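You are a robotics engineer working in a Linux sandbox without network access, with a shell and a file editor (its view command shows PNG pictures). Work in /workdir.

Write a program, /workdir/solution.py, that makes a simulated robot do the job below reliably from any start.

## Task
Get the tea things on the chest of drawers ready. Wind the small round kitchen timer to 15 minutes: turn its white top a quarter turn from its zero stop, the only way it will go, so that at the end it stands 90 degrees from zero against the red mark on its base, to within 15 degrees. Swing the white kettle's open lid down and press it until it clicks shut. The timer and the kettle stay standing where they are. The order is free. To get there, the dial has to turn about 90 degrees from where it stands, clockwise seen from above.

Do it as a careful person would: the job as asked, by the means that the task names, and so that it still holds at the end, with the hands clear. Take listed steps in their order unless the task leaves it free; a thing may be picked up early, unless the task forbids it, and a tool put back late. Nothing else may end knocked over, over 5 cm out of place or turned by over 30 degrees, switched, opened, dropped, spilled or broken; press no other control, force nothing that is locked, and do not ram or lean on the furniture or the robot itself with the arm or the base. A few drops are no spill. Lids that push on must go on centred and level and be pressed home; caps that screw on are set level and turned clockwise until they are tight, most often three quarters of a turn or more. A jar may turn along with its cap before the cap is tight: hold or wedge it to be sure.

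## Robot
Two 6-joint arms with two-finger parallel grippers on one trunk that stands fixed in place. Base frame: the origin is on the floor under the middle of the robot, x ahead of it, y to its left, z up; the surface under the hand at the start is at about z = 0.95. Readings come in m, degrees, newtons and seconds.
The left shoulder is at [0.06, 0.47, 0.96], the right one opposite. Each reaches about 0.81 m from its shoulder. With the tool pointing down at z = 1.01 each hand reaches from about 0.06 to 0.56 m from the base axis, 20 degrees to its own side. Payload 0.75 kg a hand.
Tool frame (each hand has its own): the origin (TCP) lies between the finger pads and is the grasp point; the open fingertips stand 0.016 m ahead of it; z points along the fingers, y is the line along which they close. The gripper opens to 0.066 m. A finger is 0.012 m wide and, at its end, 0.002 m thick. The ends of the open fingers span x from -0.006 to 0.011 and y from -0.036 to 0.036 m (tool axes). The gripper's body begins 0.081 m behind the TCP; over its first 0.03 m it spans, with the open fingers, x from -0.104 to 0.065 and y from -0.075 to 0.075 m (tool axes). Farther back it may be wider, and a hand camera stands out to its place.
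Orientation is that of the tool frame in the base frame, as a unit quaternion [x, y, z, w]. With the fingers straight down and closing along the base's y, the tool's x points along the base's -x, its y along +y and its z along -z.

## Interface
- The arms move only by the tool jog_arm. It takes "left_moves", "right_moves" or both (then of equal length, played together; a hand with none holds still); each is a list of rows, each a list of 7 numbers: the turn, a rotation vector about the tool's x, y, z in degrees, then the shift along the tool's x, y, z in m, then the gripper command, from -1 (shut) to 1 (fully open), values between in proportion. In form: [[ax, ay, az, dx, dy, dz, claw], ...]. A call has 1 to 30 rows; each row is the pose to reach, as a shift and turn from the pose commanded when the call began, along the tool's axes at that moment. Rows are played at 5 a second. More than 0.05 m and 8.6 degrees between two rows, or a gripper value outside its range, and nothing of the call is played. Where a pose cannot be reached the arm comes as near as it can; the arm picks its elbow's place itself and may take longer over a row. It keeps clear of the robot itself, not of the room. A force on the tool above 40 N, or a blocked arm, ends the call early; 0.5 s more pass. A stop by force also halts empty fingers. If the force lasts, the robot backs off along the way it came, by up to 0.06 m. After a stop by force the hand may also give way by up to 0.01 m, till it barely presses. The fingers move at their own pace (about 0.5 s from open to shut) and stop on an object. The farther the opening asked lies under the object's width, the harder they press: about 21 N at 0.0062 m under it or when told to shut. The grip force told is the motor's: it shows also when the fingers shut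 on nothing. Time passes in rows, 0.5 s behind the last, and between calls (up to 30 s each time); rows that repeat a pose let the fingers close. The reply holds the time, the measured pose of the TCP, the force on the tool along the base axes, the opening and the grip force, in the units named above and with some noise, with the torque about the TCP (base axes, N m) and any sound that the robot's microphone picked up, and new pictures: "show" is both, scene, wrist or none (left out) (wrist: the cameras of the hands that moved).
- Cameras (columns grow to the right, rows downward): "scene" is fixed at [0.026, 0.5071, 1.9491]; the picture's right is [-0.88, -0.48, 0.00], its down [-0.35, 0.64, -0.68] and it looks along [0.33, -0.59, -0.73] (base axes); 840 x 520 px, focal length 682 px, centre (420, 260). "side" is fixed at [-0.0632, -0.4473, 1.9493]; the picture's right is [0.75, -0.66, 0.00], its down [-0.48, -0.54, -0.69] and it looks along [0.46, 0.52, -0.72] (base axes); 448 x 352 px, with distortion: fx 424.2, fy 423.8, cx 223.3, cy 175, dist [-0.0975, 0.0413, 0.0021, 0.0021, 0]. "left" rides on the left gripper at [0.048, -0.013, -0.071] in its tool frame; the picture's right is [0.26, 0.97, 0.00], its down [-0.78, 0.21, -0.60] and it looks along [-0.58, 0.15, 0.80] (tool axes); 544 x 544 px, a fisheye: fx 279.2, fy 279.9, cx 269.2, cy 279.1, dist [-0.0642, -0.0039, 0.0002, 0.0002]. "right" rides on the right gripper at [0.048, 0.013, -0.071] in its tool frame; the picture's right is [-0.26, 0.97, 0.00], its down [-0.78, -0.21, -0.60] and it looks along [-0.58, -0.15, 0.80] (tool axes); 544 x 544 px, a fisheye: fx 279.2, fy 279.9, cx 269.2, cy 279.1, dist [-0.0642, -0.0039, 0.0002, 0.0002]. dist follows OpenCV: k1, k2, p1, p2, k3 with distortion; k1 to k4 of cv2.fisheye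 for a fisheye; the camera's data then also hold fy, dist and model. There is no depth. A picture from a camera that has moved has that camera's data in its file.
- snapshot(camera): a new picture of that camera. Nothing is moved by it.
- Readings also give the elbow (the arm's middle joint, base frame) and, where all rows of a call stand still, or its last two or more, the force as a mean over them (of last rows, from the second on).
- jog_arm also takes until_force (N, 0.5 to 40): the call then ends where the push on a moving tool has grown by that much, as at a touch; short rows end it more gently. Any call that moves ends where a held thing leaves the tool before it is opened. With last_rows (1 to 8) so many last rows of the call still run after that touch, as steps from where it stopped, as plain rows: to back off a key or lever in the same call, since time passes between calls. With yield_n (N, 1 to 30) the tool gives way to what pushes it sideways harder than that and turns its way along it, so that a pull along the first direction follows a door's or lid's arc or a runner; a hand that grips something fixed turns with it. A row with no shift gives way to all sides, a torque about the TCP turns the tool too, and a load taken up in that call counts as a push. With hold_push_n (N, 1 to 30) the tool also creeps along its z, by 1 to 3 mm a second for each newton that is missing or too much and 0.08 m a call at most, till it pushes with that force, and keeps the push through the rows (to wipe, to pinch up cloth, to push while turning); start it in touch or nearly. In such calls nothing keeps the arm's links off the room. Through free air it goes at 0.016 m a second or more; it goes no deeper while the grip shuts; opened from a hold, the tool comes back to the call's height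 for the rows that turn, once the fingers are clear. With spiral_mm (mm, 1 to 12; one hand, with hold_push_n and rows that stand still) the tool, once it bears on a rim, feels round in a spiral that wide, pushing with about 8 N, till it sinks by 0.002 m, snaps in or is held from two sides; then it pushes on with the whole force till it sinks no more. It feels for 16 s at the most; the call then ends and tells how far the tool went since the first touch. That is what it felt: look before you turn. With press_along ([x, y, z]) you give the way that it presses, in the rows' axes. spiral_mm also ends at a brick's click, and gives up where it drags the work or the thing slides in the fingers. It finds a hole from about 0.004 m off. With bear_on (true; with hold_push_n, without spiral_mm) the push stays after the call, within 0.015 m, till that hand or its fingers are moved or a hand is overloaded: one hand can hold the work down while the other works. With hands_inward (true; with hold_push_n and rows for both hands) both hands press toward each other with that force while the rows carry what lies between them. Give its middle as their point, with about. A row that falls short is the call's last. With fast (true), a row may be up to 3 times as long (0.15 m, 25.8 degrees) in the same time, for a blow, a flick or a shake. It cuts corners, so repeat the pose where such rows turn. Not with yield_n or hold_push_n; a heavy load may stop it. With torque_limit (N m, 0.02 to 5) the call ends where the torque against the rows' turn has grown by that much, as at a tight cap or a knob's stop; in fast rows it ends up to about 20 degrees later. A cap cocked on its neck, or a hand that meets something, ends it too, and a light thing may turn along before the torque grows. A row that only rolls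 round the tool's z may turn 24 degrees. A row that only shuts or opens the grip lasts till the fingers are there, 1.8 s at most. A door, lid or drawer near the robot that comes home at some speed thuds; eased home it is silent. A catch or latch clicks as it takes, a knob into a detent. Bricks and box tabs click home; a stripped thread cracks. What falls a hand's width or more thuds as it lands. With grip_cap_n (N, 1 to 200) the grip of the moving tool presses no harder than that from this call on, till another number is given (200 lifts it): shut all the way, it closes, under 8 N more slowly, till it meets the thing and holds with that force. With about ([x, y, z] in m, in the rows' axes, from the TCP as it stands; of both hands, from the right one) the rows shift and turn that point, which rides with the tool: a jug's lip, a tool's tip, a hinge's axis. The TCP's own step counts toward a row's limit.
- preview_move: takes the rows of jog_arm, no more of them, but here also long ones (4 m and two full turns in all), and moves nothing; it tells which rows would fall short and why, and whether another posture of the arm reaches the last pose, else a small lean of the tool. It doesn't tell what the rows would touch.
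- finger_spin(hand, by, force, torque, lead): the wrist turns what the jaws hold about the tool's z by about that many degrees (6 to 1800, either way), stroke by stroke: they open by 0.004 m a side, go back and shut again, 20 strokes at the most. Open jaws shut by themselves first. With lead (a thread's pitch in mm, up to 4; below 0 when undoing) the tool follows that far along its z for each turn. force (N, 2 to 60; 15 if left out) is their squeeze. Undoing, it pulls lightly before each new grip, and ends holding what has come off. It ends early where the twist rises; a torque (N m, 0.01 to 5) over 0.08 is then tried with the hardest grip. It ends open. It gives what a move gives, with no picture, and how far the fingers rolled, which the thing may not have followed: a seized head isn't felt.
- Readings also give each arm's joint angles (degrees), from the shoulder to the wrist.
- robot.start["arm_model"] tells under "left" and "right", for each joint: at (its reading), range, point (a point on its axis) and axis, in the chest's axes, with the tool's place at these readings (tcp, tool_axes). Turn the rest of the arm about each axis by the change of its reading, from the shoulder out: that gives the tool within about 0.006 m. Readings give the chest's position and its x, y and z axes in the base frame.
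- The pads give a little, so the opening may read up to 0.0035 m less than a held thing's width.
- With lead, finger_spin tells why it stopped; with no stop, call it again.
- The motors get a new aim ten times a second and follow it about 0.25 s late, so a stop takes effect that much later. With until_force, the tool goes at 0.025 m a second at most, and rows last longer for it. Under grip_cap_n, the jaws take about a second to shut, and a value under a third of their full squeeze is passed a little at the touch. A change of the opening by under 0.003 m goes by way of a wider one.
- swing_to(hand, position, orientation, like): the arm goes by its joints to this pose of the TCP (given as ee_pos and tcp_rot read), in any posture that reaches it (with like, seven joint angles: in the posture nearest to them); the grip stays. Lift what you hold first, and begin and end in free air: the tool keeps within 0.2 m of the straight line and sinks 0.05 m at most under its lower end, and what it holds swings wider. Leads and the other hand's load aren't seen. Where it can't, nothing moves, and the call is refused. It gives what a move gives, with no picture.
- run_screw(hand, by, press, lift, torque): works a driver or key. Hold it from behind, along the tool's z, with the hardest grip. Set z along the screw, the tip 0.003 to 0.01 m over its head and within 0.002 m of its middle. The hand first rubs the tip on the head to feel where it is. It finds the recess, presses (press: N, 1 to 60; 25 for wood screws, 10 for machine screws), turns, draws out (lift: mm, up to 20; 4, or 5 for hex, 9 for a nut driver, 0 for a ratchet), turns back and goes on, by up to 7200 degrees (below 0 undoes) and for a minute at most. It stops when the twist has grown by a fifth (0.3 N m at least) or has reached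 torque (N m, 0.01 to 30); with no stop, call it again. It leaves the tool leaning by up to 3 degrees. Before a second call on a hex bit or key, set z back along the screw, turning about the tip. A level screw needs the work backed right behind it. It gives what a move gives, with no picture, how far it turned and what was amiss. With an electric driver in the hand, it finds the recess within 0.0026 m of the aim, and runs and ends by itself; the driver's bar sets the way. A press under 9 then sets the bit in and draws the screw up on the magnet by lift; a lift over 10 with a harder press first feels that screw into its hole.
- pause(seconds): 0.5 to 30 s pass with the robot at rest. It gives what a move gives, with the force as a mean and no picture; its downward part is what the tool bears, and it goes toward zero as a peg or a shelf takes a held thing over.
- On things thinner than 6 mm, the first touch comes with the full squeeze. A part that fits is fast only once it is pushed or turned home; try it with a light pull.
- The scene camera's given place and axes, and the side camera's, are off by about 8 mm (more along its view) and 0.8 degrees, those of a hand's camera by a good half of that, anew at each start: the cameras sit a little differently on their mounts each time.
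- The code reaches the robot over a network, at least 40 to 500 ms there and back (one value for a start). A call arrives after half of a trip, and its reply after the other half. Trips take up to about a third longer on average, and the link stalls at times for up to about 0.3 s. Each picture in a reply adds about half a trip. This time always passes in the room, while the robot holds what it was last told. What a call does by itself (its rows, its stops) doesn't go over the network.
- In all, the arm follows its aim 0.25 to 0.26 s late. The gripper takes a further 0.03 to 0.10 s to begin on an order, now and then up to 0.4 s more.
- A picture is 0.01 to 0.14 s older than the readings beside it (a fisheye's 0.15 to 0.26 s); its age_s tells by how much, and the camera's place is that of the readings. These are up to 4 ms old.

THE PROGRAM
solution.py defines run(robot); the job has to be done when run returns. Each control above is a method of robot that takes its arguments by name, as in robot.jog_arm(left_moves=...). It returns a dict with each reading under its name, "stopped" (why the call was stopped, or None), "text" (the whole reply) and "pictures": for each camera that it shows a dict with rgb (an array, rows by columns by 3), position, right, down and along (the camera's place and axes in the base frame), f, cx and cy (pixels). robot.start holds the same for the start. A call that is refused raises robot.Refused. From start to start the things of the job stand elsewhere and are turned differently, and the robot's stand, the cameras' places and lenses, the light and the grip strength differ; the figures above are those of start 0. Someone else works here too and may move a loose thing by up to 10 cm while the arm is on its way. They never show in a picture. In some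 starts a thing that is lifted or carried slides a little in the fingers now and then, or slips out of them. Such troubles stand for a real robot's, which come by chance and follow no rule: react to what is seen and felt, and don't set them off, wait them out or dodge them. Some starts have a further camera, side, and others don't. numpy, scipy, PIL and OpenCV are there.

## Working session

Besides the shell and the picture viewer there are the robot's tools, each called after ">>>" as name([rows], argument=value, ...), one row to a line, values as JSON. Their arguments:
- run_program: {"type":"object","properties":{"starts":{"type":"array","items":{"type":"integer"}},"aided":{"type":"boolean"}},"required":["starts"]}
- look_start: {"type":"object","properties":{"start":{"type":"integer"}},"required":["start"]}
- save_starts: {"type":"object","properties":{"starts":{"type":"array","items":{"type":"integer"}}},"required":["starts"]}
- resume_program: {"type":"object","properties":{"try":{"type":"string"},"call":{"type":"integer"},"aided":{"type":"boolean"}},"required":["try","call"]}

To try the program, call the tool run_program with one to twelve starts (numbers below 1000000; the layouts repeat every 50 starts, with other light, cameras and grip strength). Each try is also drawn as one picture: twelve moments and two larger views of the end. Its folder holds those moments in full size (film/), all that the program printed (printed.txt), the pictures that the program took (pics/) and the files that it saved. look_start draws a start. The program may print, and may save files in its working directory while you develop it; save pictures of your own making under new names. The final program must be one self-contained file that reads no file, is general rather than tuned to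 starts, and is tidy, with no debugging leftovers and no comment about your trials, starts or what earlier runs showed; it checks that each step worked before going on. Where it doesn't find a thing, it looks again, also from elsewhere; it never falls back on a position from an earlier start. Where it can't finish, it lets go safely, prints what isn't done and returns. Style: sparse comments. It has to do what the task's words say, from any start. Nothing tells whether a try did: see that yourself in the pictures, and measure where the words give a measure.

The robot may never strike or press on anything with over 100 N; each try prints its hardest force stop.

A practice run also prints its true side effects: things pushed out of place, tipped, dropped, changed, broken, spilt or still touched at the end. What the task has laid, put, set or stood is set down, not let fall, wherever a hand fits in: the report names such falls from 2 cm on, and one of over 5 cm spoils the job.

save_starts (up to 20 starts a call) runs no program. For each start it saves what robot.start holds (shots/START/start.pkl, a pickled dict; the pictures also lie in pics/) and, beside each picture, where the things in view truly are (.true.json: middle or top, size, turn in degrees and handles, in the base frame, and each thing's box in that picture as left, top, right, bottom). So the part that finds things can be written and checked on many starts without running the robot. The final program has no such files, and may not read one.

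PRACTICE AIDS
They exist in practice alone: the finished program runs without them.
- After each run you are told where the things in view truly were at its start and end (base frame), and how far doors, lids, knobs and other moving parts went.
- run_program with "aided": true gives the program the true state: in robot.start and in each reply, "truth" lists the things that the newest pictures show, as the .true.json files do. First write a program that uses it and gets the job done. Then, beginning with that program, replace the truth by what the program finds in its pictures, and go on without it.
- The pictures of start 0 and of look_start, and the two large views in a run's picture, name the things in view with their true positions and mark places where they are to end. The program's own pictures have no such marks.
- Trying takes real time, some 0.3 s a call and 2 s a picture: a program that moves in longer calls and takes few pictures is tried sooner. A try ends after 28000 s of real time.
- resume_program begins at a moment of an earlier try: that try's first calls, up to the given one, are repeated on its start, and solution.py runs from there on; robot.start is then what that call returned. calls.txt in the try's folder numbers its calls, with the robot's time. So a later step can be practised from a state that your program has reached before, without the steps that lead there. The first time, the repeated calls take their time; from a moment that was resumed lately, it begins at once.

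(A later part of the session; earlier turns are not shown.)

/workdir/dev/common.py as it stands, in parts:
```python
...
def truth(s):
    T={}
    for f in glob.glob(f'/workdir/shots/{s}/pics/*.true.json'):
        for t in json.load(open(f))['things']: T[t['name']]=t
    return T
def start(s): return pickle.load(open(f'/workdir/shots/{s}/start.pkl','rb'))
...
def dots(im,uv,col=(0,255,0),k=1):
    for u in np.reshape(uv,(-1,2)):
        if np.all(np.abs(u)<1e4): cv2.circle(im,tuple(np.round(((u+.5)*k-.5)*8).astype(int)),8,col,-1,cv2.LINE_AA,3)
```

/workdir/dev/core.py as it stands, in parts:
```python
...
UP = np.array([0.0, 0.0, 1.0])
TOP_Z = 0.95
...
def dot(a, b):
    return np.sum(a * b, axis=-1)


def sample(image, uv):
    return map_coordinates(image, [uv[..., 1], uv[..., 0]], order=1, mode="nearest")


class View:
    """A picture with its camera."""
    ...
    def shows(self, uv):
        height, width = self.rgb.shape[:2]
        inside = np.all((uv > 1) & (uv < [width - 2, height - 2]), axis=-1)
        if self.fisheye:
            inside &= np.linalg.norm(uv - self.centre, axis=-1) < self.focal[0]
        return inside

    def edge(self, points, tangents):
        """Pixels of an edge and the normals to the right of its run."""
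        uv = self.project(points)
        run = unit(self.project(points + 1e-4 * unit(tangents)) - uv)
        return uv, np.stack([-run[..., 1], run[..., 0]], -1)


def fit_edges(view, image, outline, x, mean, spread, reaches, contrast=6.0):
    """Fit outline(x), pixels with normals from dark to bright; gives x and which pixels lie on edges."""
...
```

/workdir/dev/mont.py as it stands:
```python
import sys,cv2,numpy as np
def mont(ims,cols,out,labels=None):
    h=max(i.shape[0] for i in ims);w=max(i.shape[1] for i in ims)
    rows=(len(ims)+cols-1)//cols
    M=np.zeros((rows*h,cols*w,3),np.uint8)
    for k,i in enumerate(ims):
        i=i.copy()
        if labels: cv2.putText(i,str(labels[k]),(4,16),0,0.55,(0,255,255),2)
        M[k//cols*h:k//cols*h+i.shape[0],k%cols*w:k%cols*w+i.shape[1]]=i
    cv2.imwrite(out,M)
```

View /workdir/dev/m0.png

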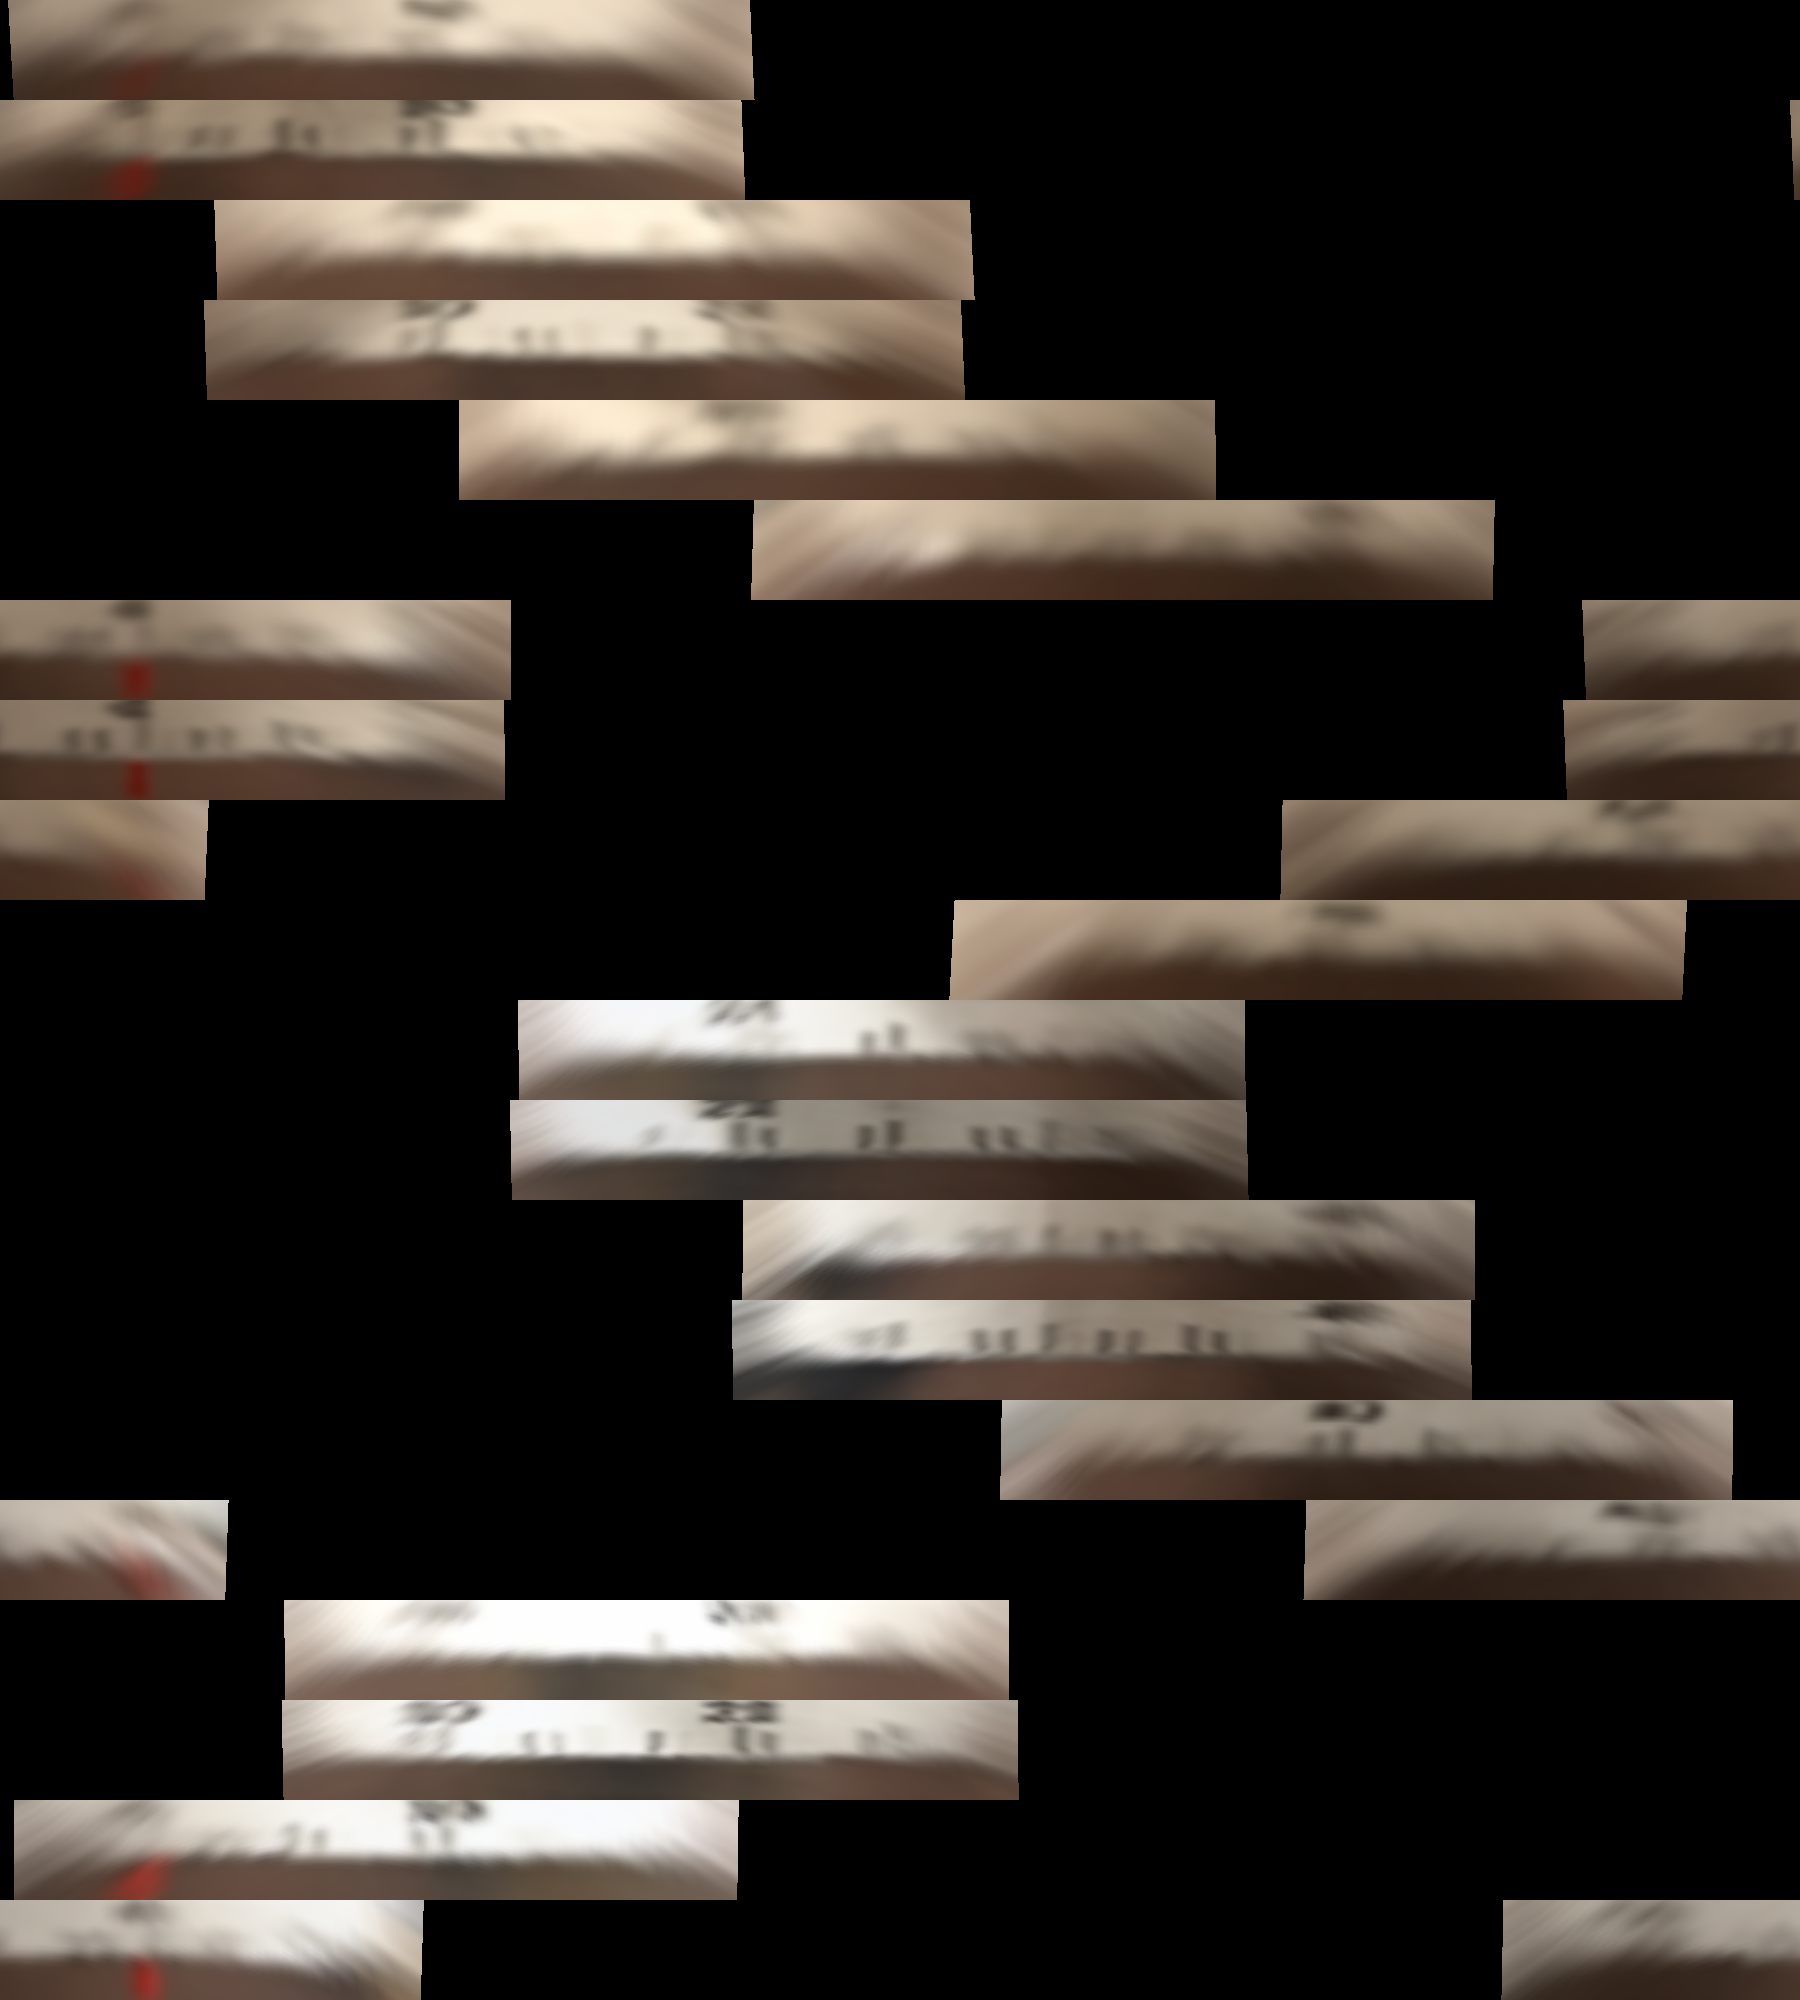

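```bash
cd /workdir/dev; python - <<'E'
from common import *
ims=[];lab=[]
for r in('003_start0','004_start0'):
    L=pickle.load(open(f'../runs/{r}/log.pkl','rb'))
    print(len(L),L[0].keys())
    for l in L: ims.append(cv2.resize(l['pic']['rgb'][:,:,::-1],None,fx=.6,fy=.6,interpolation=cv2.INTER_AREA));lab.append(r[:3]+' '+str(l['tag']))
mont(ims,6,'m0.png',lab)
E
```

```text
9 dict_keys(['tag', 'side', 'pic', 'p', 'q', 'truth', 'j'])
20 dict_keys(['tag', 'side', 'pic', 'p', 'q', 'truth', 'j'])
```

View /workdir/dev/m0.png

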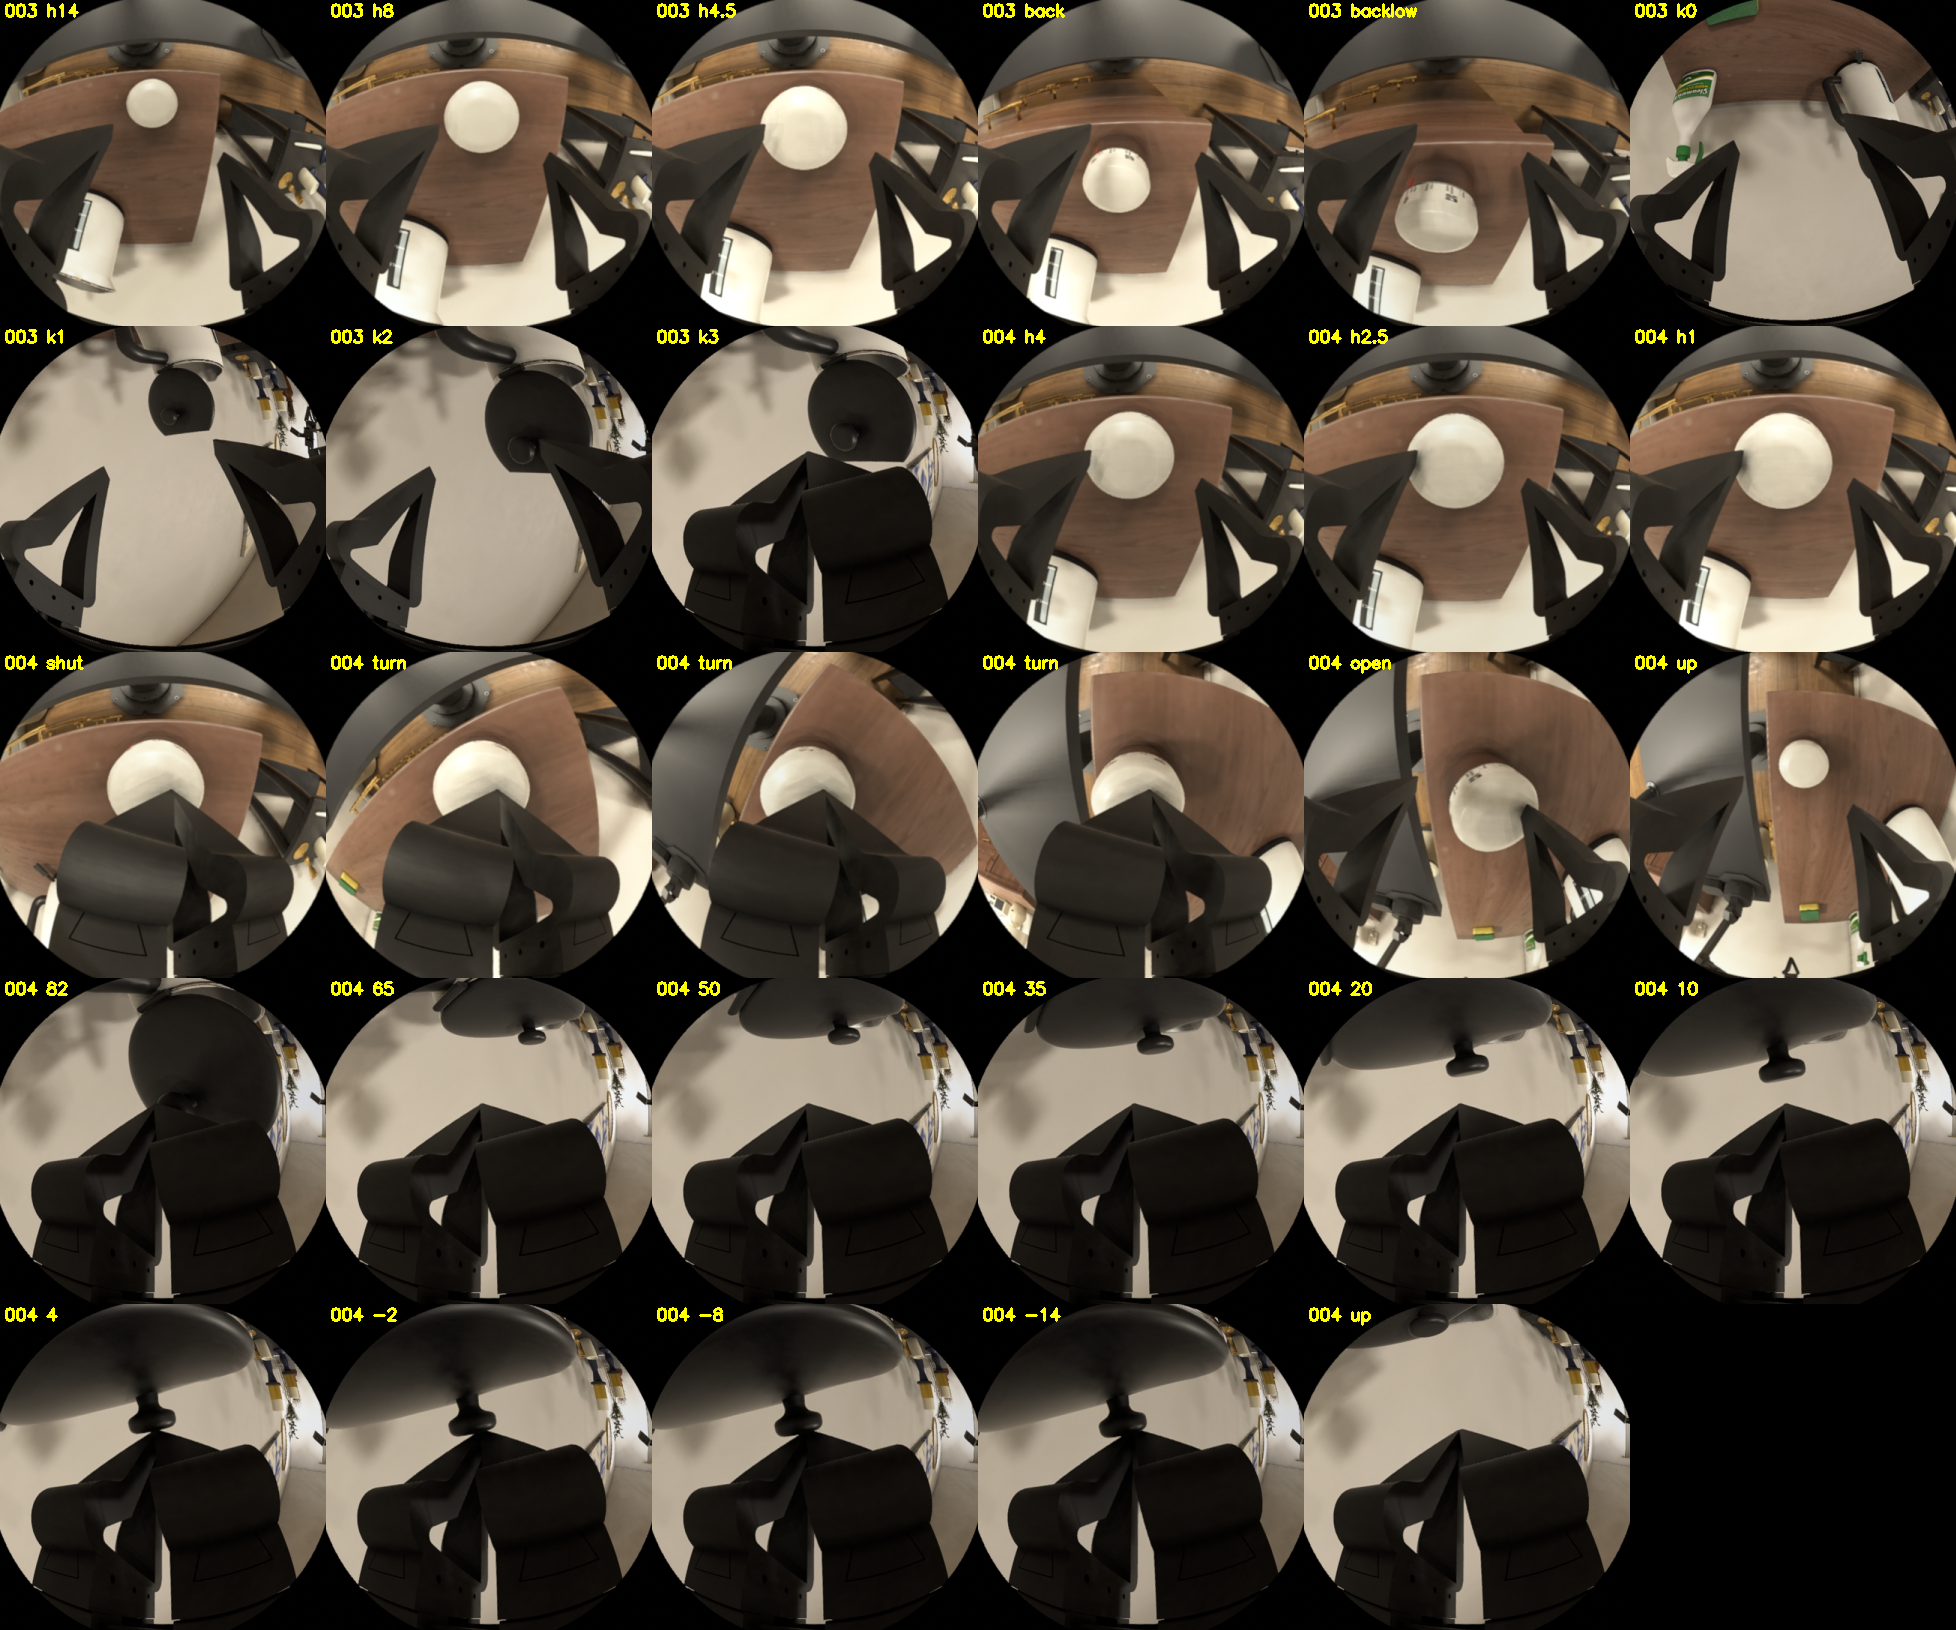

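```bash
cd /workdir/dev; cat > kettle.py <<'E'

HINGE = np.array([-0.062, 0.0, 0.199])
LID_OPEN = 82.0
LID_RIM = np.array([[min(0.062 + 0.06 * np.cos(a), 0.111), 0.06 * np.sin(a), 0.0]
                    for a in np.radians(np.arange(-160, 161, 10))])
HANDLE = np.array([[-0.085, 0, 0.192], [-0.11, 0, 0.185], [-0.125, 0, 0.16], [-0.13, 0, 0.12], [-0.125, 0, 0.08]])


def level(azimuth):
    a = np.radians(azimuth)
    return np.stack([np.cos(a), np.sin(a), 0 * a], -1)


def bearing(v):
    return np.degrees(np.arctan2(v[..., 1], v[..., 0]))


def turn(axes, angles):
    return Rot.from_euler(axes, angles, degrees=True)


def on_lid(points, yaw, angle):
    """Points given in the lid's own axes, as offsets from the kettle's foot."""
    return turn("z", yaw).apply(HINGE + turn("y", -angle).apply(points))


def lid_outline(view, foot, yaw, angle=LID_OPEN):
    rim = on_lid(LID_RIM, yaw, angle)
    uv, normal = view.edge(foot[..., None, :] + rim, np.gradient(rim, axis=0))
    return uv, normal * np.sign(dot(normal, uv - uv.mean(axis=-2, keepdims=True)))[..., None]


def body_outline(view, foot):
    """The lower part of the kettle's white body: its two sides and its near bottom edge."""
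    side = np.linspace(0.035, 0.13, 6)
    height = np.r_[side[::-1], np.full(9, 0.017), side]
    around = bearing(view.position - foot)[..., None] + np.r_[np.full(6, -90), np.linspace(-70, 70, 9), np.full(6, 90)]
    radius = np.interp(height, [0.017, 0.03, 0.08, 0.19], [0.076, 0.079, 0.076, 0.061])
    points = foot[..., None, :] + level(around) * radius[:, None] + UP * height[:, None]
    return view.edge(points, -np.gradient(points, axis=-2))


def contrast(view, channel, uv, normal, width):
    """How clearly an outline parts dark from bright, from -1 to 1."""
    shade = np.log(view.rgb[..., channel] + 10)
    step = sample(shade, uv + width * normal) - sample(shade, uv - width * normal)
    return (np.clip(step / 0.6, -1, 1) * view.shows(uv)).mean(axis=-1)
E
cat > k2.py <<'E'
from common import *
from core import *
exec(open('kettle.py').read())
import time,sys
np.set_printoptions(suppress=True,precision=3)
C=np.array([[x,y,TOP_Z] for x in np.arange(.15,.75,.006) for y in np.arange(-.65,.65,.006)])
ims=[]
for s in range(40):
    T=truth(s);c=np.array(T['kettle lid']['pivot'])+[0,.062,-.199];o=[]
    for cam in ('scene','side'):
        v=View(start(s)['pictures'][cam]);t=time.time();w=v.focal[0]*.007
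        b=contrast(v,2,*body_outline(v,C),w);top=np.argsort(-b)[:300];F=C[top]
        yaws=np.arange(-180,180,5.)
        L=np.array([contrast(v,0,*lid_outline(v,F,y),w) for y in yaws]);S=(L+b[top])/2
        i,j=np.unravel_index(S.argmax(),S.shape)
        def ol(x):
            f=np.r_[x[:2],TOP_Z];return tuple(map(np.vstack,zip(body_outline(v,f),lid_outline(v,f,x[2]))))
        x0=np.r_[F[j,:2],yaws[i]]
        x,on=fit_edges(v,v.rgb[...,0],ol,x0,x0,np.array([.02,.02,15]),(5,3))
        far=np.linalg.norm(F-c,axis=1)>.07
        o.append(f"{cam} b {b[top[j]]:.2f} l {L[i,j]:.2f} err {((x-c)[:2]*1000).round()} yaw {yaws[i]:.0f} {x[2]:.0f} on {on.mean():.2f} | far {b[np.linalg.norm(C-c,axis=1)>.07].max():.2f} {S[:,far].max(initial=0):.2f} oyaw {L[np.abs(yaws-90)>30,j].max():.2f}".ljust(90))
        if s<14:
            u=ol(x)[0];m=((u.max(0)+u.min(0))/2).astype(int)-[65,110]
            im=cv2.copyMakeBorder(v.rgb[:,:,::-1].astype(np.uint8),100,100,100,100,0)
            im=cv2.resize(im[m[1]+100:m[1]+320,m[0]+100:m[0]+230],None,fx=2,fy=2,interpolation=cv2.INTER_CUBIC);dots(im,u-m,k=2);ims.append(im)
    print(s,*o,round(time.time()-t,2))
mont(ims,7,'m0.png')
E
python k2.py
```

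```text
0 scene b 1.00 l 0.96 err [-10.  12.] yaw 95 90 on 0.63 | far 0.67 0.49 oyaw 0.60            side b 0.96 l 0.94 err [ 6. -5.] yaw 90 89 on 0.94 | far 0.60 0.48 oyaw 0.79               0.23
1 scene b 0.98 l 0.99 err [15.  7.] yaw 90 89 on 0.74 | far 0.56 0.48 oyaw 0.45              side b 1.00 l 1.00 err [9. 2.] yaw 80 89 on 0.91 | far 0.70 0.78 oyaw 0.62                 0.23
2 scene b 0.75 l 0.83 err [ 4. 15.] yaw 95 92 on 0.80 | far 0.58 0.44 oyaw 0.66              side b 1.00 l 0.98 err [ 4. -3.] yaw 90 91 on 0.89 | far 0.61 0.50 oyaw 0.44               0.24
3 scene b 1.00 l 0.95 err [12.  4.] yaw 95 89 on 0.78 | far 0.58 0.50 oyaw 0.44              side b 0.99 l 0.96 err [33. -2.] yaw 95 90 on 0.96 | far 0.67 0.65 oyaw 0.47               0.22
4 scene b 1.00 l 0.96 err [ 2. 15.] yaw 85 88 on 0.87 | far 0.55 0.46 oyaw 0.55              side b 0.97 l 0.99 err [ 3. 11.] yaw 95 90 on 0.93 | far 0.56 0.48 oyaw 0.65               0.25
5 scene b 0.99 l 0.91 err [-7. -4.] yaw 95 90 on 0.70 | far 0.56 0.49 oyaw 0.46              side b 0.87 l 0.90 err [12.  7.] yaw 90 91 on 0.91 | far 0.60 0.57 oyaw 0.67               0.22
6 scene b 1.00 l 0.94 err [-13.  11.] yaw 90 90 on 0.76 | far 0.57 0.53 oyaw 0.44            side b 1.00 l 0.96 err [10. -2.] yaw 100 91 on 0.96 | far 0.65 0.60 oyaw 0.46              0.22
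7 scene b 0.98 l 0.97 err [ 9. -3.] yaw 85 89 on 0.78 | far 0.58 0.48 oyaw 0.40              side b 0.90 l 1.00 err [-6. -5.] yaw 95 91 on 0.93 | far 0.57 0.48 oyaw 0.71               0.23
8 scene b 0.98 l 0.98 err [  3. -25.] yaw 80 90 on 0.96 | far 0.65 0.60 oyaw 0.48            side b 0.96 l 1.00 err [-5.  6.] yaw 90 89 on 0.91 | far 0.53 0.45 oyaw 0.60               0.28
9 scene b 1.00 l 0.92 err [ 22. -14.] yaw 85 89 on 0.80 | far 0.58 0.46 oyaw 0.43            side b 0.89 l 0.87 err [3. 4.] yaw 95 91 on 0.80 | far 0.59 0.54 oyaw 0.40                 0.32
10 scene b 0.99 l 0.99 err [-1. 24.] yaw 90 89 on 0.80 | far 0.57 0.45 oyaw 0.46              side b 0.87 l 0.98 err [-11.  -3.] yaw 95 92 on 0.91 | far 0.61 0.47 oyaw 0.73             0.31
11 scene b 1.00 l 0.89 err [-17.   2.] yaw 90 90 on 0.69 | far 0.56 0.41 oyaw 0.59            side b 0.84 l 0.85 err [ 0. 11.] yaw 95 92 on 0.91 | far 0.59 0.57 oyaw 0.36               0.3
12 scene b 1.00 l 0.90 err [-28.   5.] yaw 95 91 on 0.70 | far 0.63 0.44 oyaw 0.52            side b 0.79 l 0.97 err [-4. -4.] yaw 95 92 on 0.87 | far 0.62 0.55 oyaw 0.37               0.33
13 scene b 0.82 l 0.77 err [ -1. -10.] yaw 90 92 on 0.74 | far 0.54 0.43 oyaw 0.36            side b 0.71 l 0.99 err [  8. -11.] yaw 90 89 on 0.89 | far 0.66 0.62 oyaw 0.63             0.3
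14 scene b 1.00 l 0.92 err [-13.   3.] yaw 95 89 on 0.74 | far 0.48 0.46 oyaw 0.59            side b 1.00 l 0.98 err [ 1. -5.] yaw 100 91 on 1.00 | far 0.61 0.58 oyaw 0.56              0.3
15 scene b 0.86 l 0.99 err [-6. 17.] yaw 100 92 on 0.85 | far 0.61 0.48 oyaw 0.35             side b 1.00 l 0.94 err [ 6. -4.] yaw 95 91 on 0.93 | far 0.61 0.45 oyaw 0.44               0.32
16 scene b 0.83 l 0.86 err [-8. -1.] yaw 95 93 on 0.74 | far 0.58 0.50 oyaw 0.40              side b 1.00 l 0.92 err [7. 8.] yaw 90 90 on 0.93 | far 0.56 0.46 oyaw 0.56                 0.32
17 scene b 1.00 l 0.93 err [10. 13.] yaw 90 90 on 0.65 | far 0.48 0.45 oyaw 0.41              side b 0.81 l 0.96 err [-0. 11.] yaw 95 92 on 0.85 | far 0.61 0.53 oyaw 0.39               0.3
18 scene b 0.93 l 0.98 err [-19.  -7.] yaw 95 91 on 0.87 | far 0.62 0.53 oyaw 0.59            side b 1.00 l 0.95 err [-12.  17.] yaw 100 90 on 0.91 | far 0.65 0.49 oyaw 0.56            0.3
19 scene b 1.00 l 0.92 err [-32.  16.] yaw 95 90 on 0.80 | far 0.57 0.52 oyaw 0.57            side b 1.00 l 0.98 err [-11.   7.] yaw 95 90 on 0.91 | far 0.67 0.56 oyaw 0.49             0.33
20 scene b 0.83 l 0.86 err [ 1. 11.] yaw 90 92 on 0.81 | far 0.59 0.54 oyaw 0.39              side b 0.99 l 0.95 err [-9. 17.] yaw 95 91 on 0.98 | far 0.57 0.50 oyaw 0.44               0.28
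21 scene b 0.76 l 0.87 err [10.  1.] yaw 90 92 on 0.69 | far 0.58 0.51 oyaw 0.44              side b 1.00 l 0.91 err [-9.  2.] yaw 95 90 on 0.91 | far 0.54 0.40 oyaw 0.49               0.31
22 scene b 1.00 l 0.97 err [28. -6.] yaw 85 90 on 0.78 | far 0.64 0.57 oyaw 0.42              side b 0.87 l 0.97 err [-9.  2.] yaw 95 91 on 0.91 | far 0.54 0.53 oyaw 0.65               0.31
23 scene b 1.00 l 0.95 err [  7. -20.] yaw 95 90 on 0.78 | far 0.64 0.52 oyaw 0.49            side b 0.88 l 1.00 err [-2. -2.] yaw 95 91 on 0.87 | far 0.60 0.45 oyaw 0.76               0.29
24 scene b 1.00 l 0.98 err [20. 18.] yaw 90 89 on 0.57 | far 0.53 0.51 oyaw 0.36              side b 0.99 l 0.95 err [ 1. 11.] yaw 95 90 on 0.98 | far 0.47 0.47 oyaw 0.71               0.32
25 scene b 0.83 l 0.89 err [13. -1.] yaw 90 91 on 0.72 | far 0.58 0.50 oyaw 0.40              side b 1.00 l 0.97 err [0. 2.] yaw 90 90 on 0.96 | far 0.50 0.52 oyaw 0.42                 0.32
26 scene b 1.00 l 0.99 err [ 15. -10.] yaw 95 90 on 0.80 | far 0.66 0.62 oyaw 0.51            side b 0.90 l 1.00 err [-15.  -8.] yaw 95 92 on 0.93 | far 0.60 0.57 oyaw 0.86             0.29
27 scene b 0.93 l 0.89 err [-14.  -5.] yaw 90 93 on 0.63 | far 0.67 0.46 oyaw 0.30            side b 0.93 l 1.00 err [-12.  -1.] yaw 90 90 on 0.94 | far 0.68 0.52 oyaw 0.66             0.3
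28 scene b 0.99 l 0.98 err [ -1. -19.] yaw 100 91 on 0.93 | far 0.62 0.57 oyaw 0.47           side b 1.00 l 1.00 err [ 0. 24.] yaw 85 90 on 0.91 | far 0.64 0.65 oyaw 0.40               0.3
29 scene b 1.00 l 0.94 err [ 4. 12.] yaw 90 89 on 0.81 | far 0.55 0.40 oyaw 0.60              side b 0.99 l 1.00 err [-20.  -8.] yaw 95 91 on 0.96 | far 0.59 0.52 oyaw 0.76             0.28
30 scene b 1.00 l 0.94 err [-4.  5.] yaw 85 86 on 0.56 | far 0.55 0.52 oyaw 0.45              side b 0.90 l 0.96 err [-25.  35.] yaw 95 88 on 0.89 | far 0.57 0.53 oyaw 0.60             0.32
31 scene b 1.00 l 0.93 err [17. 15.] yaw 90 89 on 0.89 | far 0.51 0.42 oyaw 0.55              side b 0.87 l 1.00 err [-6. 11.] yaw 90 92 on 0.93 | far 0.57 0.53 oyaw 0.57               0.29
32 scene b 0.90 l 0.98 err [ -6. -32.] yaw 95 90 on 0.80 | far 0.61 0.50 oyaw 0.78            side b 1.00 l 0.91 err [-4. -5.] yaw 95 91 on 0.91 | far 0.48 0.37 oyaw 0.45               0.29
33 scene b 0.96 l 0.97 err [ 27. -12.] yaw 95 89 on 0.87 | far 0.64 0.58 oyaw 0.61            side b 0.98 l 0.97 err [-0. -6.] yaw 90 90 on 0.96 | far 0.56 0.54 oyaw 0.54               0.29
34 scene b 1.00 l 0.95 err [ 1. -8.] yaw 90 90 on 0.76 | far 0.63 0.51 oyaw 0.47              side b 0.92 l 1.00 err [-4. 15.] yaw 90 92 on 0.93 | far 0.62 0.49 oyaw 0.66               0.29
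35 scene b 1.00 l 1.00 err [26. -8.] yaw 85 88 on 0.85 | far 0.72 0.74 oyaw 0.48              side b 0.97 l 0.99 err [-3. -5.] yaw 100 90 on 0.93 | far 0.60 0.57 oyaw 0.73              0.28
36 scene b 1.00 l 0.94 err [11. -7.] yaw 95 91 on 0.89 | far 0.58 0.51 oyaw 0.50              side b 0.83 l 0.98 err [-9. -0.] yaw 90 90 on 0.89 | far 0.67 0.60 oyaw 0.54               0.29
37 scene b 1.00 l 1.00 err [4. 8.] yaw 90 87 on 0.65 | far 0.62 0.56 oyaw 0.33                side b 0.98 l 0.99 err [13. -7.] yaw 90 91 on 0.96 | far 0.64 0.54 oyaw 0.57               0.31
38 scene b 0.99 l 0.95 err [ 24. -32.] yaw 90 90 on 0.80 | far 0.60 0.49 oyaw 0.45            side b 0.92 l 0.99 err [11.  4.] yaw 90 90 on 0.96 | far 0.55 0.47 oyaw 0.70               0.28
39 scene b 0.99 l 0.98 err [-4. 22.] yaw 90 90 on 0.67 | far 0.53 0.47 oyaw 0.47              side b 0.89 l 0.99 err [-9. -3.] yaw 95 92 on 0.89 | far 0.61 0.52 oyaw 0.79               0.3
```

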